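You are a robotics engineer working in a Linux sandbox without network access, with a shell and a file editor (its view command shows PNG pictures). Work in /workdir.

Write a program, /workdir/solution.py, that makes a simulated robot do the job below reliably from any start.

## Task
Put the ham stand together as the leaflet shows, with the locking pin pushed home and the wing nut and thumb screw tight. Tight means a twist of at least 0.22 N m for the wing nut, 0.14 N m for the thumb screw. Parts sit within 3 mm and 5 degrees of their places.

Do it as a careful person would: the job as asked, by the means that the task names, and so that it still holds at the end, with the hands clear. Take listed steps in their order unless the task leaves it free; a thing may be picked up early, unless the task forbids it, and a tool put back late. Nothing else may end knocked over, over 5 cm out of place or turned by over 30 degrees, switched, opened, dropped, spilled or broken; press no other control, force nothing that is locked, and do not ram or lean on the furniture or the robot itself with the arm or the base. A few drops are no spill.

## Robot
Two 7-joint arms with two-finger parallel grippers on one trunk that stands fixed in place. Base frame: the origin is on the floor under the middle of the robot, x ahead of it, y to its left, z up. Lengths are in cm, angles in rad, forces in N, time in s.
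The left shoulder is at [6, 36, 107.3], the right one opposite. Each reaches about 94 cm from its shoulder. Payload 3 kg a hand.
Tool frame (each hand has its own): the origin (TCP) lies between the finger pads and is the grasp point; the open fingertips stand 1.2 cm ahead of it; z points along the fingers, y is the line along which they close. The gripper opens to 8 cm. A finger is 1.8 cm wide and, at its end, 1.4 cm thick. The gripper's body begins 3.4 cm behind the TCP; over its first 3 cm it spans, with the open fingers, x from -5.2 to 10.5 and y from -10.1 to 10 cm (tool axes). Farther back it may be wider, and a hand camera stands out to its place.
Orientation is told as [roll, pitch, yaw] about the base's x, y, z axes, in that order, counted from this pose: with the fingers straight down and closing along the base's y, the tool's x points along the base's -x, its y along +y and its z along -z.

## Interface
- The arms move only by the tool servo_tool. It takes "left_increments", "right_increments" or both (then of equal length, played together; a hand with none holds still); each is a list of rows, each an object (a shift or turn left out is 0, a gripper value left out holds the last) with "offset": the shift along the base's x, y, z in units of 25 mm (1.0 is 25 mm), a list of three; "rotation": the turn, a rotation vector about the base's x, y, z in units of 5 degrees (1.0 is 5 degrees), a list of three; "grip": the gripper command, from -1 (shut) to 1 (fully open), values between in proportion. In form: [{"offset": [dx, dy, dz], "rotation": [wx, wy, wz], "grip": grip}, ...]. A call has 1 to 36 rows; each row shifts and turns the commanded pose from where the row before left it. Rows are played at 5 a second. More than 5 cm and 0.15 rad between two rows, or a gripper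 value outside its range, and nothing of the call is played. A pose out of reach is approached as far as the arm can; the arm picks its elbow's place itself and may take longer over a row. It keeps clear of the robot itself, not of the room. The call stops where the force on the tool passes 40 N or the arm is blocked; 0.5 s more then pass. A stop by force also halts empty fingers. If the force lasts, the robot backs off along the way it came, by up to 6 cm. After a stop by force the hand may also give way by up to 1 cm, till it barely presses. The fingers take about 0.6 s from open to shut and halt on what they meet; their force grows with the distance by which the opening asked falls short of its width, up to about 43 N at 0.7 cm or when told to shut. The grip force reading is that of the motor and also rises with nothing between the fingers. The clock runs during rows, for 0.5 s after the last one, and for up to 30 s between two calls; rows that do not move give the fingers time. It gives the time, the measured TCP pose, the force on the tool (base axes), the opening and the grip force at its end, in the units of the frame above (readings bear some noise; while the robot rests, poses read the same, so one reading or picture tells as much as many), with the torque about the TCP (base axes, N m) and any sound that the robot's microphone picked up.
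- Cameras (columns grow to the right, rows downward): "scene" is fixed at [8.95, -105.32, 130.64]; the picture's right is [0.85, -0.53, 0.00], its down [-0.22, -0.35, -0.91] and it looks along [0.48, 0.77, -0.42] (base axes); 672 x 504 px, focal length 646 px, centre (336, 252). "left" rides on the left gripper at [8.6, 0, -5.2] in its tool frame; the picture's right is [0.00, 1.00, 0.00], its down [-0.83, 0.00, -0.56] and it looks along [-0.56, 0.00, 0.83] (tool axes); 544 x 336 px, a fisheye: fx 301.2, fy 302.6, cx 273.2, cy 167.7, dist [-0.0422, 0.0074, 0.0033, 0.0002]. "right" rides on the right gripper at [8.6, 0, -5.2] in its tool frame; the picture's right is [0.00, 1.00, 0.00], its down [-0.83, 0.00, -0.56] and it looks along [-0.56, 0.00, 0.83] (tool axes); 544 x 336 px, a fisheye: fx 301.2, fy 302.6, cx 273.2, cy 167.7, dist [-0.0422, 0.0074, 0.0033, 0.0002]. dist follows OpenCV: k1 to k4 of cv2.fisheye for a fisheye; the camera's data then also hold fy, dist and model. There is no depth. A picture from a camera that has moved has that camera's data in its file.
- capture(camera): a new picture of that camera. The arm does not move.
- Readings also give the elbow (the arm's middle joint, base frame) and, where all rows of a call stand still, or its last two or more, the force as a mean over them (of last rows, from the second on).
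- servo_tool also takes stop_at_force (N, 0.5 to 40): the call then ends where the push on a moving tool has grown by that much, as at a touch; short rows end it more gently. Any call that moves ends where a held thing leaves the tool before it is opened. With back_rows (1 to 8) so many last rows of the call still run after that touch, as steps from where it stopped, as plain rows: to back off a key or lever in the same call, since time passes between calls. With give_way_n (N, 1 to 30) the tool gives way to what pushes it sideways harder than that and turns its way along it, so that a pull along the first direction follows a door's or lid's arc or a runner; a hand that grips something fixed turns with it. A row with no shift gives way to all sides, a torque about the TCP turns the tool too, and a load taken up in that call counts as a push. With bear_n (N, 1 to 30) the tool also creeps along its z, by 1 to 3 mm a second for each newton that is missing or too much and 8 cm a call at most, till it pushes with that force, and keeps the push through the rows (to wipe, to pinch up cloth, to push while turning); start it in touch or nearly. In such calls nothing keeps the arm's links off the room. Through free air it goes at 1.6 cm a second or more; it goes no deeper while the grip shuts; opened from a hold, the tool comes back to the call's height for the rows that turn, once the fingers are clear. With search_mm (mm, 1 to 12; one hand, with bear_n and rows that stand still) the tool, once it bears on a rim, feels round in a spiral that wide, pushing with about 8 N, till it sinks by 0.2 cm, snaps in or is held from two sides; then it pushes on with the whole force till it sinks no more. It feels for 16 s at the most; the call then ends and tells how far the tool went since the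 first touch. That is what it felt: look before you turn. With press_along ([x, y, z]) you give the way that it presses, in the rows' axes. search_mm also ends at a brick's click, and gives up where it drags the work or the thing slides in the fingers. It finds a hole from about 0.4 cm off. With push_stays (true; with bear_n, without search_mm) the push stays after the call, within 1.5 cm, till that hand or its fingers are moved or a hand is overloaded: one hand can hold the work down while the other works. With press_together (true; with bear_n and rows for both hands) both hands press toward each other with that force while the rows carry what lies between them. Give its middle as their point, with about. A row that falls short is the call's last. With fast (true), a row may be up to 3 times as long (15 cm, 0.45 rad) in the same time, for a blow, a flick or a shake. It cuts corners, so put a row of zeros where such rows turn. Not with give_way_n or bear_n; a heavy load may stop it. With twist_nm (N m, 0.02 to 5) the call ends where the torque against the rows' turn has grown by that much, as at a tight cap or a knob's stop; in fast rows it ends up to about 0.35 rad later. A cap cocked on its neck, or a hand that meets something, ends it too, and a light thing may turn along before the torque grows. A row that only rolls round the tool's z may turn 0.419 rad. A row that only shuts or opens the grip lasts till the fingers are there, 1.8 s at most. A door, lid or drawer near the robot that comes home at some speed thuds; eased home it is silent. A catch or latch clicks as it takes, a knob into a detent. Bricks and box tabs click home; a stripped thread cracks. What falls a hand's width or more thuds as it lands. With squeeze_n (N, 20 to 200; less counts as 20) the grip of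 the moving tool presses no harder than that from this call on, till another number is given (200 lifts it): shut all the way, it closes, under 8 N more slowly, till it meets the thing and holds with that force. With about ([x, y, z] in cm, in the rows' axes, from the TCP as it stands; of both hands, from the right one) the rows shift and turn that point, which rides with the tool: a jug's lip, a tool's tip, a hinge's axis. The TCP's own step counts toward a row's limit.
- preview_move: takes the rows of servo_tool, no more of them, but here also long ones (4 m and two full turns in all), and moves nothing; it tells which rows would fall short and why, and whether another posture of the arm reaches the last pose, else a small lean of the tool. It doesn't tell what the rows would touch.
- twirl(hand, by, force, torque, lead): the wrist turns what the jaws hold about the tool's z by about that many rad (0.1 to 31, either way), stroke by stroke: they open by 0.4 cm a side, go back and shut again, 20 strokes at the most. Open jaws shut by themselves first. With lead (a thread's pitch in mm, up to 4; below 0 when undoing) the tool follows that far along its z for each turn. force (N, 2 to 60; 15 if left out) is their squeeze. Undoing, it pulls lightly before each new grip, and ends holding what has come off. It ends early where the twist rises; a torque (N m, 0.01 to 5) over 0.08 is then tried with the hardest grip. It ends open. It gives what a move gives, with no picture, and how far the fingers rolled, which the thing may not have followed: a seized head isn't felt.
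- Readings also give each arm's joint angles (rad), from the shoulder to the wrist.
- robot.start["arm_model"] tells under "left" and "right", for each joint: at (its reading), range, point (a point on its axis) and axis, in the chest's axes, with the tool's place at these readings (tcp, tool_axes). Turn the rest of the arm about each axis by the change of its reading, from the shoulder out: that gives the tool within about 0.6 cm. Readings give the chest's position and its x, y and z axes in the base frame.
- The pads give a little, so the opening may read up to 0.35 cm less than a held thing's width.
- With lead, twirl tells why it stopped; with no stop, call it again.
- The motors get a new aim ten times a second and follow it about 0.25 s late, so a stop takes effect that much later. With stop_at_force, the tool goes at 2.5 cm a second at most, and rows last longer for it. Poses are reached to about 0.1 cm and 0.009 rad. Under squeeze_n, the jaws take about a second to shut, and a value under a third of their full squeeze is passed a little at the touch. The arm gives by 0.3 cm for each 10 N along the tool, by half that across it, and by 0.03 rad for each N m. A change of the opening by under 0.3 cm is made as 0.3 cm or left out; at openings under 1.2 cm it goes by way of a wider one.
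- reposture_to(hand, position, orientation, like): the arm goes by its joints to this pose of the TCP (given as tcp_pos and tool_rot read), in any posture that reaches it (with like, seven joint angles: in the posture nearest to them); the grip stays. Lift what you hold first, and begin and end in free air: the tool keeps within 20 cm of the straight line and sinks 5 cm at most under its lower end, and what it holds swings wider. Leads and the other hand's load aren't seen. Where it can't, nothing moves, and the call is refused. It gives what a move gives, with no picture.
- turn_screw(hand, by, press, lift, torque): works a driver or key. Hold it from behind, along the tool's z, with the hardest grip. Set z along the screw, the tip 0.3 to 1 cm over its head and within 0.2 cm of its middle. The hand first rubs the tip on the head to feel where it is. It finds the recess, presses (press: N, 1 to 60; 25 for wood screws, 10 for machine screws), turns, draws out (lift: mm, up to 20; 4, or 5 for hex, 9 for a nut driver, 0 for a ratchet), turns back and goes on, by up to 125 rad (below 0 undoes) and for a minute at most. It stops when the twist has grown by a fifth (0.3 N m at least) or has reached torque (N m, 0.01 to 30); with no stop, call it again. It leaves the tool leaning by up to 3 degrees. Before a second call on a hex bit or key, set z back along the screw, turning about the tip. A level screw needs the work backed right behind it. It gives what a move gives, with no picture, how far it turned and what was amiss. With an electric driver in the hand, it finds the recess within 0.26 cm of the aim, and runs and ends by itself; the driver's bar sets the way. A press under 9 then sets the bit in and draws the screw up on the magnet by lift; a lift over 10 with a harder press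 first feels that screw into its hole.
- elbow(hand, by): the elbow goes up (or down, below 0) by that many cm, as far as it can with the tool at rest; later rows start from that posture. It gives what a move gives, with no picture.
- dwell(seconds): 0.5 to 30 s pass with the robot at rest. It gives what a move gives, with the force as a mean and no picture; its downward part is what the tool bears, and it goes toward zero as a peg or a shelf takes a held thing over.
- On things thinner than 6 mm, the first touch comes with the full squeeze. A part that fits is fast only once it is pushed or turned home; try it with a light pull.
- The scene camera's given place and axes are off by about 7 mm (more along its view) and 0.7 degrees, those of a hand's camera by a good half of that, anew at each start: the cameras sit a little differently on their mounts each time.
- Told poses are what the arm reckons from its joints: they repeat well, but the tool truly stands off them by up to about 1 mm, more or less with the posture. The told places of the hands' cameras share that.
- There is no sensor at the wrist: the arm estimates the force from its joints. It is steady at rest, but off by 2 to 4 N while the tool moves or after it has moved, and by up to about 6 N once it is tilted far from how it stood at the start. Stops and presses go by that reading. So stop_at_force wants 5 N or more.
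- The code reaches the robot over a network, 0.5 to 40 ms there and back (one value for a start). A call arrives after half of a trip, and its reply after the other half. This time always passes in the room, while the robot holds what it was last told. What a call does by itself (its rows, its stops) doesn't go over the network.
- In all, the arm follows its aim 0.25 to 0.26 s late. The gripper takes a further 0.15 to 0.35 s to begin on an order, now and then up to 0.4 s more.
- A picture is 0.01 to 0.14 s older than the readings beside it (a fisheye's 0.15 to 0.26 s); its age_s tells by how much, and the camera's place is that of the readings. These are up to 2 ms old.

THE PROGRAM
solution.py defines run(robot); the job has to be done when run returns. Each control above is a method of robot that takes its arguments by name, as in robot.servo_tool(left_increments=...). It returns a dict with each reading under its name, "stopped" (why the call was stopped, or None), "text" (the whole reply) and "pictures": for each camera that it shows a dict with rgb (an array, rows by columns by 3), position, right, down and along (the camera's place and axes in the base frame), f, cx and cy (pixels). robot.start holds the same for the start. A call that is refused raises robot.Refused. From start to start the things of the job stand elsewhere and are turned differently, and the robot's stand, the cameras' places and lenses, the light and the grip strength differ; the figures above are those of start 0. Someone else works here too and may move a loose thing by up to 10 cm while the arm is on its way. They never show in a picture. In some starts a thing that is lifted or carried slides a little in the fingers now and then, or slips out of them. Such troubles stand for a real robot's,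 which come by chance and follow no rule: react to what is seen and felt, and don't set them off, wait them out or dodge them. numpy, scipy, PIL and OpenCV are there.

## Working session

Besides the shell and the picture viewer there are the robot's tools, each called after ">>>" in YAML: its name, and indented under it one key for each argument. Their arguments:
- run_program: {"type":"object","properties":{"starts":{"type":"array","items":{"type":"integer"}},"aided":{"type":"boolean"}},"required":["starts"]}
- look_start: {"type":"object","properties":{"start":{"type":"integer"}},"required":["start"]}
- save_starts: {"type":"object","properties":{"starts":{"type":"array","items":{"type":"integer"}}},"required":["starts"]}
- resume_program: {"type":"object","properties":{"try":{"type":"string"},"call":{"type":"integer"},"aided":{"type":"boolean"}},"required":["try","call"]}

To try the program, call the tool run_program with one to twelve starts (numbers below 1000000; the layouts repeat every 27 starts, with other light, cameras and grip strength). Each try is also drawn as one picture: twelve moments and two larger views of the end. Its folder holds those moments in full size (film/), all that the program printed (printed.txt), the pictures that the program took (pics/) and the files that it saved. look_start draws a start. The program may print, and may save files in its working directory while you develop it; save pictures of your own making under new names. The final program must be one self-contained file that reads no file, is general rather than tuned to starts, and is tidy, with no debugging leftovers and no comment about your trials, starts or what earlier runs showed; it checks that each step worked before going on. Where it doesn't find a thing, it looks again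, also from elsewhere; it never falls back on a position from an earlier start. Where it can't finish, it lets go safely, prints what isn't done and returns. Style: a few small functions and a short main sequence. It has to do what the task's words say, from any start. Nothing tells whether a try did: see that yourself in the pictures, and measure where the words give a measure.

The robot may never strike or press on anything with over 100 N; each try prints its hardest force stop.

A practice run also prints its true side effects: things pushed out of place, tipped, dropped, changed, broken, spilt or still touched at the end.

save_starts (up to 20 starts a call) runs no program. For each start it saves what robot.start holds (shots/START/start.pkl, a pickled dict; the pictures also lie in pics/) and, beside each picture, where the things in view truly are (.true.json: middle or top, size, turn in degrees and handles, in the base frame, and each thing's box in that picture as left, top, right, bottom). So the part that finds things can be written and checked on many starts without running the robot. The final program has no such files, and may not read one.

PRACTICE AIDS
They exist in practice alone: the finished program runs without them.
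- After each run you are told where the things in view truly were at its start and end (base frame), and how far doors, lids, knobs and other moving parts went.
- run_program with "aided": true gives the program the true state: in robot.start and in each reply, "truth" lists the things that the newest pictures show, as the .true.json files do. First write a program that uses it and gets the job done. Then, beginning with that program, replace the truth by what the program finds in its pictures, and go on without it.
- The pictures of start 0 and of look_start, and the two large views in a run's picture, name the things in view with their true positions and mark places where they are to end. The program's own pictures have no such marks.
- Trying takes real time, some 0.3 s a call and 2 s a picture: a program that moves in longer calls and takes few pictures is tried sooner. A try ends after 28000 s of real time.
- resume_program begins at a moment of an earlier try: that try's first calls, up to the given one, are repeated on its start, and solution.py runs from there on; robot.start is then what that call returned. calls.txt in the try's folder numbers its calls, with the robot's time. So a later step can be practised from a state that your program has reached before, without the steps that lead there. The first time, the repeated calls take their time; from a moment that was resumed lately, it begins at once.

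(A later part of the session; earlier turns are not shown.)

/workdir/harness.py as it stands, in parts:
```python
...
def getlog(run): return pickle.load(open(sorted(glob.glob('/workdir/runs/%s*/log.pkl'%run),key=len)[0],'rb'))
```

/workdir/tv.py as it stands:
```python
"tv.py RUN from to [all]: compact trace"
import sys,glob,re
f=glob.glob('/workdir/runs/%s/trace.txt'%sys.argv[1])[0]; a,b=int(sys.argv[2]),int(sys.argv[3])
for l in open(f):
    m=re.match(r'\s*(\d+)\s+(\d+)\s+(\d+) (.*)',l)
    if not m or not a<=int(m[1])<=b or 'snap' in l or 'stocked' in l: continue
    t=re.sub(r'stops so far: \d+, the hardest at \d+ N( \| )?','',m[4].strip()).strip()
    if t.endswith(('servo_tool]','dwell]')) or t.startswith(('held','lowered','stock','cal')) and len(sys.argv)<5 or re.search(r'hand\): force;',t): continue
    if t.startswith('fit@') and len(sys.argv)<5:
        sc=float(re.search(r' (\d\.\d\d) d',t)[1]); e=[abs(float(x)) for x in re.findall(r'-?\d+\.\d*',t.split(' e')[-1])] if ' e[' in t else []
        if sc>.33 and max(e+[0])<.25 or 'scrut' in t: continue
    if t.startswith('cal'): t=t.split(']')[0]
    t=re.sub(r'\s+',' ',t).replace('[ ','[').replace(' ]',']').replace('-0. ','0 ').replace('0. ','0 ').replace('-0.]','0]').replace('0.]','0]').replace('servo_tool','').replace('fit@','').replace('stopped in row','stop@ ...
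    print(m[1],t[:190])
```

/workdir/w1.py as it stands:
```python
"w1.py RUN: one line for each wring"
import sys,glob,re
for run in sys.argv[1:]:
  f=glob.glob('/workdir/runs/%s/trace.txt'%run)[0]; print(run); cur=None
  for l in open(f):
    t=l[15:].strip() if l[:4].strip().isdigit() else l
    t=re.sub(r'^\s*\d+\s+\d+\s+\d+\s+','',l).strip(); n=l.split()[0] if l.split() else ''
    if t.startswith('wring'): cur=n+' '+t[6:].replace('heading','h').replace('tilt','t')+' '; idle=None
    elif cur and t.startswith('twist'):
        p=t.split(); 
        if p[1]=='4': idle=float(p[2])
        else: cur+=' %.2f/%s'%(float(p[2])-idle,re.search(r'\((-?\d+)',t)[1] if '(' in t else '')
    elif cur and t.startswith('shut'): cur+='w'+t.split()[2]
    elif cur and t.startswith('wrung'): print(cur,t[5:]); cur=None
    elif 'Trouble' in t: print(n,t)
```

>>> run_program:
  starts: [112,138,141,133]
  aided: true

```text
start 112: the program ran to its end; ended at 3101 s after 1656 calls; force stops 1, the hardest at 40 N; side effects: none; picture: runs/035_start112/film.png
truly, at the start (base frame, cm): ham stand base middle [60.0, -12.5, 83.5], turned 91.0 degrees; upright arm middle [75.0, 37.1, 92.4], turned -90.0 degrees; locking pin middle [60.6, 22.0, 83.2], turned -90.0 degrees; cradle block middle [76.4, 22.5, 83.6], turned -90.0 degrees; cradle block middle [76.4, 14.5, 83.6], turned -90.0 degrees; steel spike middle [69.5, 12.5, 82.9], turned -90.0 degrees; drip dish middle [58.7, 37.5, 82.4], turned -90.0 degrees; hoof collar middle [67.0, 31.5, 85.3], turned -90.0 degrees; brass washer middle [58.5, 16.2, 82.4], turned -90.0 degrees; wing nut middle [54.9, 16.8, 82.1], turned 94.0 degrees; thumb screw middle [63.0, 12.5, 82.5], turned -90.0 degrees;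 ham stand parts board middle [66.5, 27.0, 81.7], turned -90.0 degrees; coffee pot middle [64.0, 58.0, 90.0], turned -40.0 degrees; ball of churro dough middle [85.8, -24.7, 82.2], turned 180.0 degrees; small clay dish middle [90.0, -5.0, 81.8], turned 180.0 degrees; ball of churro dough middle [93.0, -24.7, 82.3], turned -180.0 degrees
truly, at the end (base frame, cm): ham stand base middle [57.9, -11.2, 83.5], turned 88.0 degrees; upright arm middle [57.4, -22.4, 92.0], turned 87.0 degrees; locking pin middle [59.9, -24.8, 85.2], turned 87.0 degrees; cradle block middle [53.8, 1.4, 84.3], turned -92.0 degrees; cradle block middle [63.0, 1.1, 84.3], turned 88.0 degrees; steel spike middle [58.4, 1.3, 83.5], turned -180.0 degrees; drip dish middle [57.9, -11.2, 83.3], turned 87.0 degrees; hoof collar middle [57.5, -22.3, 104.9], turned 88.0 degrees; brass washer middle [57.3, -25.4, 101.7], turned 178.0 degrees; wing nut middle [57.3, -25.3, 103.0], turned 82.0 degrees; thumb screw middle [57.6, -19.3, 108.6], turned 116.0 degrees; coffee pot middle [64.0, 58.0, 90.0], turned -40.0 degrees; leaflet middle [65.5, -58.0, 93.3], turned -95.0 degrees
389 Trouble: the upright is not where it was
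498 Trouble: the wing nut is not where it was
923 Trouble: the wing nut does not get tight
1328 Trouble: the wing nut does not get tight
1656 The ham stand is together.
1656 clock 3101 real 3710

start 138: the program ran to its end; ended at 1939 s after 1161 calls; force stops 0; side effects: none; picture: runs/035_start138/film.png
truly, at the start (base frame, cm): ham stand base middle [72.9, -27.6, 83.5], turned -90.0 degrees; upright arm middle [80.0, 22.1, 92.4], turned -90.0 degrees; locking pin middle [65.6, 7.0, 83.2], turned -90.0 degrees; cradle block middle [81.4, 7.5, 83.6], turned -90.0 degrees; cradle block middle [81.4, -0.5, 83.6], turned -90.0 degrees; steel spike middle [74.5, -2.5, 82.9], turned -90.0 degrees; drip dish middle [63.7, 22.5, 82.4], turned -90.0 degrees; hoof collar middle [72.0, 16.5, 85.3], turned -90.0 degrees; brass washer middle [63.5, 1.2, 82.4], turned -90.0 degrees; wing nut middle [58.1, -0.4, 81.1], turned 17.0 degrees; thumb screw middle [68.0, -2.5, 82.5], turned -90.0 degrees; coffee pot middle [69.0, 43.0, 90.0], turned -40.0 degrees; ham stand parts board middle [71.5, 12.0, 81.7], turned -90.0 degrees; ball of churro dough middle [90.8, -39.7, 82.2], turned 180.0 degrees
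truly, at the end (base frame, cm): ham stand base middle [73.3, -28.7, 83.5], turned -89.0 degrees; upright arm middle [73.2, -17.5, 92.0], turned -89.0 degrees; locking pin middle [70.6, -15.2, 85.2], turned -89.0 degrees; cradle block middle [78.1, -41.1, 84.3], turned 91.0 degrees; cradle block middle [68.9, -41.3, 84.3], turned -89.0 degrees; steel spike middle [72.4, -38.9, 84.0], turned 153.0 degrees; drip dish middle [73.3, -28.6, 83.6], turned -89.0 degrees; hoof collar middle [73.2, -17.5, 104.9], turned -87.0 degrees; brass washer middle [73.1, -14.6, 101.7], turned 44.0 degrees; wing nut middle [73.1, -14.6, 103.0], turned 51.0 degrees; thumb screw middle [70.0, -2.8, 82.5], turned -91.0 degrees; coffee pot middle [69.0, 43.0, 90.0], turned -40.0 degrees
truly, parts that move: churro maker crank turns from 0 (shut) to 360 (open) degrees: 0 at the start, 0 to 0 on the way, 0 at the end
743 Trouble: the wing nut does not get tight
1007 Trouble: the wing nut does not get tight
1158 Trouble: the wing nut is not in its place
1161 Not done: wing nut, thumb screw
1161 clock 1939 real 2292

start 141: the program ran to its end; ended at 1915 s after 890 calls; force stops 0; side effects: none; picture: runs/035_start141/film.png
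truly, at the start (base frame, cm): ham stand base middle [71.8, -23.0, 83.5], turned -94.0 degrees; upright arm middle [96.8, 28.9, 85.2], turned 82.0 degrees; locking pin middle [65.7, 12.0, 83.2], turned -90.0 degrees; cradle block middle [81.4, 12.5, 83.6], turned -90.0 degrees; cradle block middle [81.4, 4.5, 83.6], turned -90.0 degrees; steel spike middle [74.5, 2.5, 82.9], turned -90.0 degrees; drip dish middle [59.5, 29.1, 82.4], turned -86.0 degrees; hoof collar middle [73.6, 21.8, 85.3], turned 178.0 degrees; brass washer middle [63.5, 6.2, 82.4], turned -90.0 degrees; wing nut middle [73.2, 11.0, 82.1], turned 95.0 degrees; thumb screw middle [68.0, 2.5, 82.5], turned -90.0 degrees; ham stand parts board middle [71.5, 17.0, 81.7], turned -90.0 degrees; coffee pot middle [69.0, 48.0, 90.0], turned -40.0 degrees; ball of churro dough middle [90.8, -34.7, 82.2], turned 180.0 degrees
truly, at the end (base frame, cm): ham stand base middle [71.8, -23.0, 83.5], turned -94.0 degrees; upright arm middle [72.6, -11.9, 92.0], turned -95.0 degrees; locking pin middle [70.2, -9.3, 85.2], turned -95.0 degrees; cradle block middle [75.5, -35.8, 84.3], turned 86.0 degrees; cradle block middle [66.3, -35.1, 84.3], turned -94.0 degrees; steel spike middle [70.9, -35.5, 83.5], turned 112.0 degrees; drip dish middle [71.9, -23.1, 83.5], turned -94.0 degrees; hoof collar middle [72.6, -11.9, 104.9], turned -93.0 degrees; brass washer middle [72.8, -9.0, 101.7], turned 6.0 degrees; wing nut middle [72.8, -8.9, 103.0], turned -59.0 degrees; thumb screw middle [72.4, -14.9, 108.6], turned -64.0 degrees; coffee pot middle [69.0, 48.0, 90.0], turned -40.0 degrees
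truly, parts that move: bread grater crank turns from 0 (shut) to 360 (open) degrees: 0 at the start, 0 to 0 on the way, 0 at the end
474 Trouble: the board is not where it was
598 Trouble: the wing nut has slipped out
890 The ham stand is together.
890 clock 1915 real 2158

start 133: the program ran to its end; ended at 2492 s after 1060 calls; force stops 2, the hardest at 56 N; side effects: none; picture: runs/035_start133/film.png
truly, at the start (base frame, cm): ham stand base middle [72.0, -28.9, 83.5], turned 90.0 degrees; upright arm middle [75.0, 22.1, 92.4], turned -90.0 degrees; locking pin middle [60.6, 7.0, 83.2], turned -90.0 degrees; cradle block middle [76.4, 7.5, 83.6], turned -90.0 degrees; cradle block middle [76.4, -0.5, 83.6], turned -90.0 degrees; steel spike middle [69.5, -2.5, 82.9], turned -90.0 degrees; drip dish middle [55.9, 21.6, 82.4], turned -81.0 degrees; hoof collar middle [67.0, 16.5, 85.3], turned -90.0 degrees; brass washer middle [58.5, 1.2, 82.4], turned -90.0 degrees; wing nut middle [55.7, 10.0, 82.1], turned 1.0 degrees; thumb screw middle [63.0, -2.5, 82.5], turned -90.0 degrees; ham stand parts board middle [66.5, 12.0, 81.7], turned -90.0 degrees; coffee pot middle [64.0, 43.0, 90.0], turned -40.0 degrees; ripe tomato middle [84.7, 3.0, 82.4], turned -150.0 degrees; ripe tomato middle [90.1, 10.2, 82.5], turned -120.0 degrees; clay dish on the table middle [90.0, 21.0, 81.8], turned 180.0 degrees
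truly, at the end (base frame, cm): ham stand base middle [57.2, -26.8, 83.5], turned 87.0 degrees; upright arm middle [56.6, -37.9, 92.0], turned 86.0 degrees; locking pin middle [59.0, -40.4, 85.2], turned 87.0 degrees; cradle block middle [53.2, -14.1, 84.3], turned -93.0 degrees; cradle block middle [62.4, -14.5, 84.3], turned 87.0 degrees; steel spike middle [57.8, -14.3, 83.5], turned -152.0 degrees; drip dish middle [57.1, -26.8, 83.3], turned -93.0 degrees; hoof collar middle [56.6, -37.9, 104.9], turned 89.0 degrees; brass washer middle [56.5, -40.9, 101.7], turned 31.0 degrees; wing nut middle [56.4, -40.9, 103.0], turned 135.0 degrees; thumb screw middle [56.7, -34.9, 108.6], turned -86.0 degrees; coffee pot middle [64.0, 43.0, 90.0], turned -40.0 degrees
truly, parts that move: churro maker crank turns from 0 (shut) to 360 (open) degrees: 0 at the start, 0 to 0 on the way, 0 at the end
331 Trouble: the pin has slipped out
473 Trouble: the collar is not where it was
558 Trouble: the right arm finds no free way
561 Trouble: the right arm finds no free way
604 Trouble: the collar is out of its place
874 Trouble: the wing nut is not in its place
1060 The ham stand is together.
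1060 clock 2492 real 2662
```

```bash
cd /workdir; python w1.py 035_start112 035_start138 035_start141 035_start133 | cut -c1-190
```

```text
035_start112
389 Trouble: the upright is not where it was
498 Trouble: the wing nut is not where it was
700 right t 11 h 2 [(139.0, 103.7)] w1.45 -0.06/111 -0.04/107 0.13/103 0.24/99 0.13/95 -0.08/91 -0.02/87 0.09/83  False [(83.0, 103.7)]
738 right t 17 h -53 [(83.0, 103.7)] w0.97 -0.08/35 -0.20/31 -0.18/27 -0.20/23 -0.14/19 -0.18/15 -0.08/11 -0.09/7  False [(7.0, 103.7)]
776 right t 0 h 209 [(7.0, 103.6)] w1.46 -0.09/-37 0.01/-41 -0.06/-45 -0.07/-49 -0.05/-53 -0.04/-58 -0.27/-62 -0.29/-66  False [(-66.0, 103.6)]
814 right t 12 h -11 [(-66.0, 103.6)] w1.45 -0.07/-80 -0.07/-84 -0.09/-88 -0.04/-92 -0.16/-96 -0.03/-100 -0.07/-104 -0.09/-108  False [(-108.0, 103.6)]
852 right t 17 h -51 [(-108.0, 103.6)] w1.5 0.13/-125 0.17/-129 0.04/-133 0.08/-136 0.12/-140 0.14/-144 0.08/-148 -0.02/-152  False [(-152.0, 103.6)]
890 right t 12 h 51 [(-152.0, 103.6)] w1.5 -0.13/159 -0.15/155 -0.07/151 -0.11/147 -0.05/143 -0.21/139 -0.13/135 -0.06/131  False [(131.0, 103.6)]
923 Trouble: the wing nut does not get tight
1105 right t 34 h 258 [(-126.0, 103.2)] w3.77 0.00/-130 -0.15/-134 -0.12/-138 -0.12/-142 -0.10/-146 -0.23/-150 -0.25/-154 -0.15/-158  False [(-158.0, 103.2)]
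1143 right t 0 h 218 [(-158.0, 103.2)] w3.76 -0.02/-162 0.05/-166 -0.06/-170 0.02/-174 0.17/-179 -0.02/178 -0.06/174 0.04/170  False [(170.0, 103.2)]
1181 right t 0 h 212 [(170.0, 103.2)] w1.43 -0.05/145 -0.09/141 -0.03/137 -0.06/133 -0.03/128 -0.21/124 -0.15/120 -0.15/116  False [(116.0, 103.2)]
1219 right t 12 h -8 [(116.0, 103.2)] w1.41 0.15/102 0.10/98 -0.04/94 0.08/90 0.12/85 0.07/82 0.13/77 0.12/73  False [(73.0, 103.2)]
1257 right t 24 h -54 [(73.0, 103.2)] w1.58 -0.09/53 -0.13/49 -0.19/45 -0.12/41 -0.10/38 -0.07/34 -0.08/30 -0.24/26  False [(26.0, 103.2)]
1295 right t 12 h 229 [(26.0, 103.1)] w1.5 -0.12/-21 -0.06/-25 -0.12/-29 -0.16/-33 -0.12/-37 -0.16/-41 -0.22/-45 -0.19/-49  False [(-49.0, 103.1)]
1328 Trouble: the wing nut does not get tight
1426 right t 17 h -59 [(-114.0, 103.1)] w1.5 -0.04/-132 -0.02/-136 0.00/-139 -0.16/-143 -0.16/-147 -0.07/-151 -0.14/-155 -0.10/-159  False [(-159.0, 103.1)]
1464 right t 12 h 44 [(-159.0, 103.1)] w1.46 0.03/154 0.18/150 0.28/146 0.19/142 0.16/139 0.14/134 0.16/130 0.31/126  False [(126.0, 103.1)]
1502 right t 12 h 1 [(126.0, 103.0)] w1.43 0.08/113 0.11/109 0.23/105 0.23/102 0.29/99 0.33/96 0.38/92 0.56/90  False [(90.0, 103.1)]
1540 right t 23 h -38 [(90.0, 103.0)] w1.58 0.76/87 0.76/83  True [(83.0, 103.1)]
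1597 right t 0 h 257 [(120.0, 108.6)] w2.82 0.26/117 0.68/116 0.95/116  True [(116.0, 108.6)]
035_start138
520 right t 12 h 236 [(34.0, 103.8)] w3.72 -0.10/30 -0.04/26 -0.10/22 -0.07/18 -0.01/14 -0.04/10 -0.03/6 -0.12/2  False [(2.0, 103.8)]
558 right t 1 h 25 [(2.0, 103.8)] w3.69 -0.06/-43 0.00/-47 -0.10/-52 -0.02/-55 -0.04/-60 0.03/-64 -0.03/-68 -0.01/-72  False [(-72.0, 103.8)]
596 right t 12 h -17 [(-72.0, 103.7)] w1.46 0.02/-85 0.04/-89 0.14/-93 0.07/-97 0.02/-101 0.05/-106 0.02/-110 -0.10/-114  False [(-114.0, 103.7)]
634 right t 17 h 123 [(-114.0, 103.7)] w1.5 -0.11/-129 -0.09/-133 -0.11/-137 -0.05/-141 0.03/-145 -0.01/-149 0.03/-153 -0.02/-157  False [(-157.0, 103.7)]
672 right t 0 h 40 [(-157.0, 103.7)] w3.78 -0.10/-161 -0.05/-165 -0.08/-169 -0.11/-173 -0.22/-177 -0.12/179 -0.03/175 -0.06/171  False [(171.0, 103.7)]
710 right t 1 h 34 [(171.0, 103.7)] w1.41 0.05/146 -0.10/142 -0.07/138 0.01/134 0.02/130 -0.05/126 0.01/122 -0.03/118  False [(118.0, 103.7)]
743 Trouble: the wing nut does not get tight
815 right t 17 h 133 [(-103.0, 103.6)] w1.46 -0.05/-122 -0.01/-127 0.05/-131  False [(-147.0, 103.6)]
839 right t 12 h 50 [(-146.0, 103.6)] w3.78 0.02/-150 0.10/-154 0.06/-158 0.02/-162 -0.04/-166 -0.12/-170 -0.08/-174 0.00/-178  False [(-178.0, 103.6)]
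877 right t 0 h 25 [(-178.0, 103.6)] w1.41 -0.05/136 -0.10/132 -0.08/128 -0.10/124 -0.08/120 -0.08/116 -0.13/112 -0.18/108  False [(108.0, 103.6)]
915 right t 12 h -18 [(108.0, 103.6)] w1.44 0.05/94 0.04/90 0.01/86 -0.11/82 -0.07/78 -0.04/74 -0.05/70 -0.06/66  False [(66.0, 103.6)]
953 right t 17 h 123 [(66.0, 103.5)] w1.46 -0.14/46 -0.11/42  False [(21.0, 103.6)]
974 right t 0 h 37 [(21.0, 103.5)] w3.8 -0.13/17 -0.05/13 -0.08/9 -0.10/5 -0.13/1 -0.27/-3 -0.24/-7 -0.15/-11  False [(-11.0, 103.5)]
1007 Trouble: the wing nut does not get tight
1119 right t 17 h 129 [(86.0, 103.1)] w0.46 -0.17/66 -0.12/63 -0.07/60 0.00/58 0.11/55 0.17/52 0.19/50 0.21/48  False [(48.0, 103.1)]
1158 Trouble: the wing nut is not in its place
035_start141
474 Trouble: the board is not where it was
598 Trouble: the wing nut has slipped out
775 right t 0 h 4 [(-51.0, 103.0)] w1.5 0.58/-56 0.68/-59  True [(-59.0, 103.0)]
835 right t 1 h -74 [(-62.0, 108.6)] w2.81 0.59/-64 0.65/-64  True [(-64.0, 108.6)]
035_start133
331 Trouble: the pin has slipped out
473 Trouble: the collar is not where it was
558 Trouble: the right arm finds no free way
561 Trouble: the right arm finds no free way
604 Trouble: the collar is out of its place
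874 Trouble: the wing nut is not in its place
945 right t 0 h 199 [(145.0, 103.0)] w1.48 0.45/138 0.59/135  True [(135.0, 103.0)]
1004 right t 1 h -75 [(-84.0, 108.6)] w2.84 0.56/-86 0.52/-86  True [(-86.0, 108.6)]
```

```bash
cd /workdir && python tv.py 035_start112 330 700 | cut -c1-170 | head -80; echo; python tv.py 035_start138 470 522 | cut -c1-170;  python tv.py 035_start138 785 816 | cut -c1-170
```

```text
333 inspected [0.05 0.23 1.61]
333 INSTALL collar
333 pick collar left cost 0.8 w2.20 at [3.05 0.1 7.09] z [0 -0.26 -0.97] to [57. -22. 101.]
347 shut left 2.18 42.6 [-0.3, -0.7, -0.7]
367 inspected [0.06 0.08 0.81]
367 INSTALL washer
367 pick washer right cost 10.0 w2.45 at [0.25 0 1.02] z [-0.26 0 -0.97] to [57. -25. 102.]
379 shut right 2.4 42.8 [-2.1, 2.5, -1.7]
386 align v77 upright 0.29 d[-0.02 -0.12 -0.01] [0.6 0.1 -0.3] e[0 -0.1 0.1]
389 align v78 upright 0.16 d[0 0 0] [0 0 0] e[0 -0.1 0.1]
389 Trouble: the upright is not where it was
389 at run:1749 work:1740 install:1725 stand_in:1442 offer:1436 hover:1310 align:1301
403 bear right 5 [0.06 0.04 -0.02] [0.1 -0.2 -0.1] [[0.7, 1.0, 4.1]] [-19.43 41.59 1.82]
451 INSTALL washer
451 pick washer right cost 7.5 w2.45 at [-0.18 0 0.78] z [0.26 0 -0.97] to [57. -25. 102.]
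465 shut right 2.41 43.1 [-1.5, -0.7, -1.0]
482 bear right 5 [0 0.01 -0.01] [0 -0.1 0] [[-0.7, -1.3, 5.1]] [0.78 0.05 0.13]
487 inspected [0.1 0.06 0.37]
487 INSTALL wing nut
487 pick wing nut left cost 7.2 w3.94 at [0 -0.95 0.88] z [0 1. 0] to [57. -25. 102.]
492 check v99 wing nut 0.17 d[0 0 0] [0 0 0] e[3.5 -0.5 1.4]
498 check v101 wing nut 0.13 d[0 0 0] [0 0 0] e[3.5 -0.5 1.4]
498 Trouble: the wing nut is not where it was
498 at run:1749 work:1740 install:1725 spin_on:1656 offer:1435 fetch:1388 pick:1274 take:1257 seize:1238 check:1033
545 close wing nut 0.42 [53.9 17.2 80.2]
554 close wing nut 0.52 [51.3 16.2 81.2]
561 INSTALL wing nut
561 pick wing nut left cost 14.1 w1.90 at [0 0.36 0.38] z [0 -0.88 0.48] to [69. 19. 83.]
576 shut left 1.6 43.0 [0.1, -1.5, 2.8]
579 refit_held v121 wing nut 0.14 d[0 0 0] [0 0 0] e[-0.1 0.1 0.1]
579 refit_held v121 wing nut 0.16 d[0 0 0] [0 0 0] e[-0.1 0.1 0.1]
579 refit_held v121 wing nut 0.27 d[0 0 0] [0 0 0] e[-0.1 0.1 0.1]
582 refit_held v122 wing nut 0.14 d[0 0 0] [0 0 0] e[0 0 0]
582 refit_held v122 wing nut 0.18 d[0 0 0] [0 0 0] e[0 0 0]
591 pick wing nut left cost 7.1 w3.94 at [0 -0.95 0.88] z [0 1. 0] to [57. -25. 102.]
605 shut left 3.84 43.3 [-1.1, -0.1, -2.7]
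612 align v127 upright 0.33 d[0.02 0.02 0.01] [-0.1 0.1 0] e[0 0 0.1]
618 bear left 5 [-0.07 -0.05 -0.77] [0.1 -0.1 0.1] [[-2.5, 0.5, 3.5]] [0.79 0.09 0.34]
622 inspected [0.93 0.09 0.34]
630 stroke 40 of 40 w1.58 [-1.0, -1.0, -1.5] -0.21 [(78.0, 103.8)]
632 stroke 40 of 40 w1.48 [-0.6, -1.5, 0.0] -0.48 [(63.0, 103.8)]
634 stroke 40 of 40 w1.51 [-1.4, -0.9, -1.0] -0.11 [(64.0, 103.8)]
636 stroke 40 of 40 w1.51 [-1.1, -1.1, 2.2] -0.34 [(64.0, 103.8)]
638 stroke 40 of 40 w1.53 [-0.1, -1.1, -0.5] -0.22 [(64.0, 103.8)]
640 stroke 40 of 40 w1.51 [-1.2, -0.8, -0.3] -0.35 [(64.0, 103.8)]
642 stroke 40 of 40 w1.55 [-0.9, -0.1, -0.8] -0.27 [(64.0, 103.8)]
644 stroke 40 of 40 w1.51 [-0.6, -0.7, -0.9] -0.28 [(64.0, 103.8)]
646 stroke 40 of 40 w1.53 [-0.6, -0.9, 1.5] -0.13 [(63.0, 103.8)]
648 stroke 40 of 40 w1.55 [-1.9, -0.2, -0.9] -0.33 [(64.0, 103.8)]
650 stroke 40 of 40 w1.55 [-1.6, -2.1, 1.6] -0.28 [(63.0, 103.8)]
652 stroke 40 of 40 w1.55 [0.1, -1.1, -0.5] -0.34 [(64.0, 103.8)]
654 stroke 40 of 40 w1.56 [-1.0, -1.2, -1.3] -0.36 [(63.0, 103.8)]
656 stroke 40 of 40 w1.55 [-0.2, -1.5, 2.0] -0.34 [(64.0, 103.8)]
658 stroke 40 of 40 w1.55 [0.8, -0.9, 2.2] -0.26 [(64.0, 103.8)]
660 stroke 40 of 40 w1.56 [-0.6, -0.6, 0.2] -0.19 [(64.0, 103.8)]
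662 stroke 40 of 40 w1.56 [0.2, -0.2, -1.2] -0.29 [(64.0, 103.8)]
664 stroke 40 of 40 w1.56 [-0.9, 0.4, -1.0] -0.38 [(64.0, 103.8)]
666 stroke 40 of 40 w1.58 [-0.5, -0.4, -1.1] -0.2 [(64.0, 103.8)]
668 stroke 40 of 40 w1.56 [-0.9, -0.5, -0.4] -0.28 [(64.0, 103.8)]
670 stroke 40 of 40 w1.56 [-1.1, -1.3, -0.2] -0.26 [(64.0, 103.8)]
672 stroke 40 of 40 w1.58 [-1.8, -0.1, -0.2] -0.18 [(64.0, 103.8)]
674 stroke 41 of 40 w1.58 [-0.5, 0.3, -1.3] -0.25 [(64.0, 103.8)]
676 stroke 40 of 40 w1.60 [-1.2, -0.8, -0.6] -0.11 [(64.0, 103.8)]
678 stroke 40 of 40 w1.68 [-1.1, -2.3, -0.8] -0.19 [(54.0, 103.8)]
680 stroke 40 of 40 w3.84 [-1.6, 0.3, -0.7] -0.17 [(14.0, 103.8)]
682 stroke 40 of 40 w1.63 [-0.6, -0.4, -0.6] -0.22 [(-60.0, 103.7)]
684 stroke 40 of 40 w1.67 [-1.2, -1.9, -0.9] -0.2 [(-100.0, 103.7)]
686 stroke 40 of 40 w1.67 [-1.5, -1.2, -2.2] -0.09 [(-125.0, 103.7)]
688 stroke 40 of 40 w3.83 [-1.6, -1.5, -1.7] -0.06 [(-165.0, 103.7)]
690 [690 ] stop@ 3 (right hand): the held thing left the tool; 
690 stroke 20 of 40 w1.67 [-0.9, -1.3, -0.3] -0.22 [(139.0, 103.7)]
695 inspected [0.73 0.09 0.76]
700 wring right tilt 11 heading 2 [(139.0, 103.7)]

472 pick wing nut right cost 18.0 w3.94 at [0 0.67 2.27] z [0 -0.71 -0.71] to [73. -13. 102.]
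484 shut right 3.88 35.7 [-4.0, -1.8, -2.6]
500 bear right 5 [0 -0.07 -0.64] [0 -0.4 0] [[0.3, -0.8, 4.5]] [0.84 0.04 0.66]
504 inspected [0.93 0.18 0.43]
510 [510 ] stop@ 6 (right hand): the held thing left the tool; 
510 stroke 72 of 80 w1.50 [-0.5, 0.3, -0.7] 0.05 [(34.0, 103.8)]
515 inspected [0.84 0.03 0.83]
520 wring right tilt 12 heading 236 [(34.0, 103.8)]
787 close wing nut 0.54 [72.9 -13.4 102.5]
793 INSTALL wing nut
799 stroke 80 of 80 w1.56 [-0.9, 0.4, 0.1] 0.01 [(38.0, 103.7)]
801 stroke 80 of 80 w3.86 [-1.5, 0.1, -0.4] -0.19 [(-41.0, 103.6)]
803 stroke 80 of 80 w1.56 [-1.9, 0.4, -0.4] -0.04 [(-120.0, 103.6)]
805 [805 ] stop@ 3 (right hand): the held thing left the tool; 
805 stroke 28 of 80 w1.48 [-0.3, 1.0, -0.4] -0.01 [(-103.0, 103.6)]
810 inspected [0.79 0.07 0.58]
815 wring right tilt 17 heading 133 [(-103.0, 103.6)]
```

```bash
cd /workdir && cat > th.py <<'E'
"th.py RUN word...: where things truly were whenever that changed"
from harness import *
L=getlog(sys.argv[1])
for w in sys.argv[2:]:
    last=None
    for i,l in enumerate(L):
        for t in l['truth']:
            if w in t['name'] and not(l['held'] and w in l['held']):
                c=np.r_[t['centre'],t['yaw']]
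                if last is None or abs(c-last)[:3].max()>.15: print(w,'v%d n%d'%(i,l['n']),l['tag'],c); last=c
E
OMP_NUM_THREADS=1 python th.py 035_start138 spike "drip dish" "stand base" "parts board" | cut -c1-100; OMP_NUM_THREADS=1 python th.py 035_start141 "drip dish" "parts board" "wing nut"| cut -c1-100
```

```text
spike v0 n4 none [ 74.5  -2.5  82.9 -90. ]
spike v40 n189 spike [  72.8  -40.1   83.5 -121. ]
spike v159 n1152 wing nut [ 72.4 -38.9  84.  153. ]
drip dish v0 n4 none [ 63.7  22.5  82.4 -90. ]
drip dish v43 n206 dish [ 63.7  22.5  85.9 -90. ]
drip dish v44 n209 dish [ 72.9 -27.5  85.  -90. ]
drip dish v45 n212 dish [ 72.9 -27.5  84.1 -90. ]
drip dish v46 n224 dish [ 72.8 -27.4  83.6 -90. ]
drip dish v159 n1152 wing nut [ 73.3 -28.6  83.6 -89. ]
stand base v0 n4 none [ 72.9 -27.6  83.5 -90. ]
stand base v159 n1152 wing nut [ 73.3 -28.7  83.5 -89. ]
parts board v0 n4 none [ 71.5  12.   81.7 -90. ]
parts board v50 n248 upright [ 71.3  11.5  81.7 -90. ]
parts board v73 n400 washer [ 73.4  11.5  81.7 -90. ]
parts board v94 n487 wing nut [ 73.8  11.6  81.7 -91. ]
drip dish v0 n4 none [ 59.5  29.1  82.4 -86. ]
drip dish v45 n212 dish [ 59.4  29.1  85.9 -87. ]
drip dish v46 n215 dish [ 71.8 -23.   84.9 -94. ]
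drip dish v47 n218 dish [ 71.7 -23.   84.2 -94. ]
drip dish v48 n226 dish [ 71.9 -23.1  83.5 -94. ]
parts board v0 n4 none [ 71.5  17.   81.7 -90. ]
parts board v79 n427 washer [ 71.6  16.8  83.6 -92. ]
parts board v80 n430 washer [ 71.2  16.7  81.7 -92. ]
wing nut v0 n4 none [73.2 11.  82.1 95. ]
wing nut v79 n427 washer [73.1 10.7 83.7 93. ]
wing nut v80 n430 washer [72.5 10.8 82.2 93. ]
wing nut v90 n486 wing nut [60.8  2.7 82.1 32. ]
wing nut v110 n568 wing nut [60.   3.2 82.2 -2. ]
wing nut v115 n605 wing nut [ 72.8  -8.9 103.8 -69. ]
wing nut v143 n770 wing nut [ 72.8  -8.9 103.  -51. ]
```

```bash
cd /workdir; ls; wc -l src/*.py
```

```text
__pycache__
build.py
cam.py
core.py
dev.py
devv.py
dv.py
exp.py
fake.py
harness.py
lay.py
leaning.pkl
mfit.py
mfit2.py
off0.pkl
off1.pkl
p1.py
p2.py
p3.py
p4.py
p5.py
p6.py
p7.py
pics
runs
shots
smoke.py
solution.py
src
start0
sub.py
t1.py
t10.py
t11.py
t12.py
t13.py
t14.py
t15.py
t2.py
t3.py
t4.py
t5.py
t6.py
t7.py
t8.py
t9.py
tab.py
th.py
tv.py
v1.py
v2.py
v3.py
w1.py
why.py
why2.py
x1.py
x10.py
x11.py
x12.py
x13.py
x2.py
x3.py
x4.py
x5.py
x6.py
x7.py
x8.py
x9.py
  182 src/a_geo.py
  144 src/b_parts.py
  266 src/c_arm.py
  213 src/d_see.py
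  109 src/e_plan.py
  295 src/f_bench.py
  183 src/g_steps.py
  365 src/h_job.py
 1757 total
```

```bash
cd /workdir; cat src/g_steps.py
```

```text
# ---------------------------------------------------------------- carrying

def opening(tool, width, things):
    """The opening of the jaws round a width that leaves most room on both sides of the fingers."""
    def tightness(wide):
        rooms = [clearance(carry(tool, hand_points(wide))[None], [thing], far=1.)[0] for thing in things] + [(wide - width) / 2 - .1]
        return np.exp(-np.array(rooms) / .15).sum() - wide / 100

    return min(np.minimum(8, width + np.array([.6, .8, 1.1, 1.5, 2])), key=tightness)


def level(part):
    """Of the like poses of a lying round part, takes the one whose line of closing is level."""
    axis = part.pose[:3, 2]
    if part.shape.fold == ROUND and abs(axis[2]) < .95:
        across = unit(np.cross(Z, axis))
        part.pose = pose(part.pose[:3, 3], np.c_[np.cross(across, axis), across, axis])


def seize(bench, arm, part, grasp):
    """Shuts the jaws on a part, after a look at it from close by."""
    arm.aim = part
    arm.shunned.append(part.pose @ grasp.tool)
    things = bench.obstacles(arm)
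    arm.grip(opening(part.pose @ grasp.tool, grasp.width, things))
    arm.travel(part.pose @ grasp.tool @ shift(z=-grasp.back), things)
    bench.check(arm, part, on_top(.25, np.degrees(.25 / part.shape.radius)))
    tool = part.pose @ grasp.tool
    bench.approach(arm, tool @ shift(z=-grasp.back))
    arm.move(tool @ shift(z=-2), step=.7)
    arm.move(tool, step=.5, stop_at_force=10)
    if apart(arm.tool, tool)[0] > .5:
        raise Trouble('the hand met something on its way to the ' + part.name)
    arm.settle(tool)
    arm.move(tool @ shift(z=grasp.sink))
    arm.grip(0, squeeze_n=200)
    if abs(arm.width + .08 - grasp.width) > .4:
        raise Trouble('the jaws missed the ' + part.name)


def take(bench, leg, part):
    """Takes hold of a part by the grasp of a leg."""
    arm, grasp = leg.arm, leg.grasp
    bench.park(bench.other(arm))
    part.pose = visit(arm, part.shape, leg.source, [grasp], bench.obstacles(arm, part))[1][0]
    seize(bench, arm, part, grasp)
    arm.held, arm.hold, arm.leg = part, inv(arm.tool) @ part.pose, leg._replace(source=Stop(part.pose, LIFT), grasp=righted(grasp))
    arm.hold[1, 3] -= (arm.hold @ grasp.tool)[1, 3]
    arm.hold = turn(X, grasp.skew) @ arm.hold


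def refit_held(bench, arm, views):
    """Refits the held part; it has slid in the jaws only if it then agrees clearly better with the pictures."""
    shown = sum(view.outline(arm.held, bench.things.values())[3].sum() for view in views)
    best, = bench.measure({arm.held: in_hand(arm, .3)}, views)
    for loose in (1.2, 4):
        least = max(SEEN, best + .05 + 8 / (shown + 1))
        score, = bench.measure({arm.held: in_hand(arm, loose)}, views, least)
        best = score if score >= least else best


def pick(bench, leg, part):
    take(bench, leg, part)
    leg.arm.move(shift(*leg.source.way) @ leg.arm.tool, step=.7)
    refit_held(bench, leg.arm, [View(leg.arm)])


def withdraw(bench, arm, part):
    """Opens the jaws and draws the hand back from a part."""
    arm.held = None
    arm.grip(opening(arm.tool, arm.width + .1, bench.obstacles(arm)))
    points = carry(inv(arm.tool) @ part.pose, part.shape.skin)
    arm.move(arm.tool @ shift(z=min(-3.5, points[abs(points[:, 0]) < 2.2, 2].min(initial=0) - 2.5)), step=1)


def align(bench, arm, receiver, place, way):
    """Moves the held part to a way before a place on a receiver, by the look of both; tells that place.

    If the way is level, the other hand's camera looks on from the side, where it has room.
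    """
    part, watchers = arm.held, [arm]
    if abs(unit(way)[2]) < .5:
        with contextlib.suppress(NoWay):
            watchers.append(bench.look(bench.other(arm), part.pose[:3, 3], 18, side=8 * receiver.pose[:3, 0] + 4 * unit(way)).arm)
    for _ in range(2):
        views = [View(watcher) for watcher in watchers]
        refit_held(bench, arm, views)
        steep = max(.1, -views[0].camera[2, 2])
        if bench.measure({receiver: steep * in_place(receiver)}, views)[0] < FAINT:
            raise Trouble('the %s is not where it was' % receiver.name)
        bench.approach(arm, shift(*way) @ receiver.pose @ place @ inv(arm.hold), step=.5)
    return receiver.pose @ place


def hover(bench, arm, stop, receiver, over):
    """Brings the held part so far over a stop and tells where it is to go."""
    place = inv(receiver.pose) @ visit(arm, arm.held.shape, stop, [arm.leg.grasp], bench.obstacles(arm))[1][0]
    bench.travel(arm, shift(*stop.way) @ receiver.pose @ place @ inv(arm.hold))
    return align(bench, arm, receiver, place, unit(stop.way) * (over + .3))


def lower(arm, goal, over):
    """Lowers the held part to a pose, feeling round if it lands on a rim; once it is well in, it may fall the rest of the way."""
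    def height():
        return (arm.held.pose - goal)[2, 3]

    arm.settle(shift(z=over + .2) @ goal @ inv(arm.hold))
    if arm.move(shift(z=-.1) @ goal @ inv(arm.hold), step=.2, stop_at_force=6):
        arm.bear(-Z, 5)
        if height() > max(.4, over - .5):
            arm.bear(-Z, 6, rows=2, search_mm=3)
        if height() > .3:
            arm.move(shift(z=-.1 - height()) @ arm.tool, step=.2, stop_at_force=8)
    if height() > max(.45, .6 * over):
        arm.move(shift(z=over + 1 - height()) @ arm.tool, step=.4)
        raise Trouble('the %s does not go down' % arm.held.name)
    arm.held.pose = goal


def put_down(bench, arm, stop):
    """Leaves the held part at a stop on the board, the base or the table, and sees how it has come to rest."""
    part = arm.held
    top = min((bench.things[name] for name in ('board', 'base')), key=lambda top: clearance(stop.pose[None, None, :3, 3], [top], far=50.))
    if part.name in HOLDERS and apart(stop.pose, top.pose @ HOLDERS[part.name])[0] < .5:
        lower(arm, hover(bench, arm, stop, top, part.shape.stroke), part.shape.stroke)
    else:
        goal = hover(bench, arm, stop, top, .6)
        arm.move(shift(z=-.1) @ goal @ inv(arm.hold), step=.2, stop_at_force=6)
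        part.pose = goal
    withdraw(bench, arm, part)
    if bench.measure({part: spread((.2, .2, .1), np.degrees(.2 / part.shape.radius))}, [View(arm)])[0] < SEEN + .04:
        locate(bench, part, [], [part.pose])


def stops_for(bench, part):
    """Where a part can wait."""
    board, base = bench.things['board'], bench.things['base']
    tops = [(board, [(x, y, 1.4) for x in (-14, -7, 0, 7, 14) for y in (-11, -4, 3)]),
            (base, [(x, y, 2.8) for x in (-18, -8, 0, 8) for y in (-5.6, 5.6)] + [(0, 0, 2.32), (8, 0, 2.8)])]
    return waysides(part.shape, tops, bench.obstacles(None, part))


def move_aside(bench, part, suits):
    """Takes a loose part to a stop far from the base where it suits; tells whether there is one."""
    level(part)
    for stop in sorted(stops_for(bench, part), key=lambda stop: -apart(stop.pose, bench.things['base'].pose)[0]):
        leg = plan(bench.arms, part.shape, Stop(part.pose, LIFT), stop, [], bench.obstacles(None, part), bench.arms)
        if leg.cost < 15 and suits(Thing(part.name, part.shape, stop.pose)):
            pick(bench, leg, part)
            put_down(bench, leg.arm, stop)
            return True
    return False


def make_room(bench, part, target, leg_for):
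    """Moves a loose part away that keeps the hands from a part or from its target."""
    points = np.vstack([carry(at, part.shape.skin) for at in (part.pose, target.pose)])[None]
    loose = [bench.things[name] for name in bench.to_do() if name != part.name]
    for other in sorted(loose, key=lambda other: clearance(points, [other], far=30.))[:3]:
        rest = [thing for thing in bench.obstacles(None, part) if thing is not other]
        if leg_for(rest).arm and move_aside(bench, other, lambda ghost: clearance(points, [ghost], far=9.)[0] > 8 and leg_for(rest + [ghost]).arm):
            return
    raise Trouble('there is no way to grasp the %s and carry it to its place' % part.name)


def fetch(bench, part, target, hands):
    """Gets a part into one of the hands by a grasp that suits its target, with stops on the way if need be; tells the arm."""
    def leg_for(things):
        return plan(bench.arms, part.shape, Stop(part.pose, LIFT), target, stops_for(bench, part), things, hands)

    for _ in range(5):
        level(part)
        leg = leg_for(bench.obstacles(None, part))
        if not leg.arm:
            make_room(bench, part, target, leg_for)
            continue
        pick(bench, leg, part)
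        if leg.target is target:
            return leg.arm
        put_down(bench, leg.arm, leg.target)
    raise Trouble('the %s gets no nearer to its place' % part.name)
```

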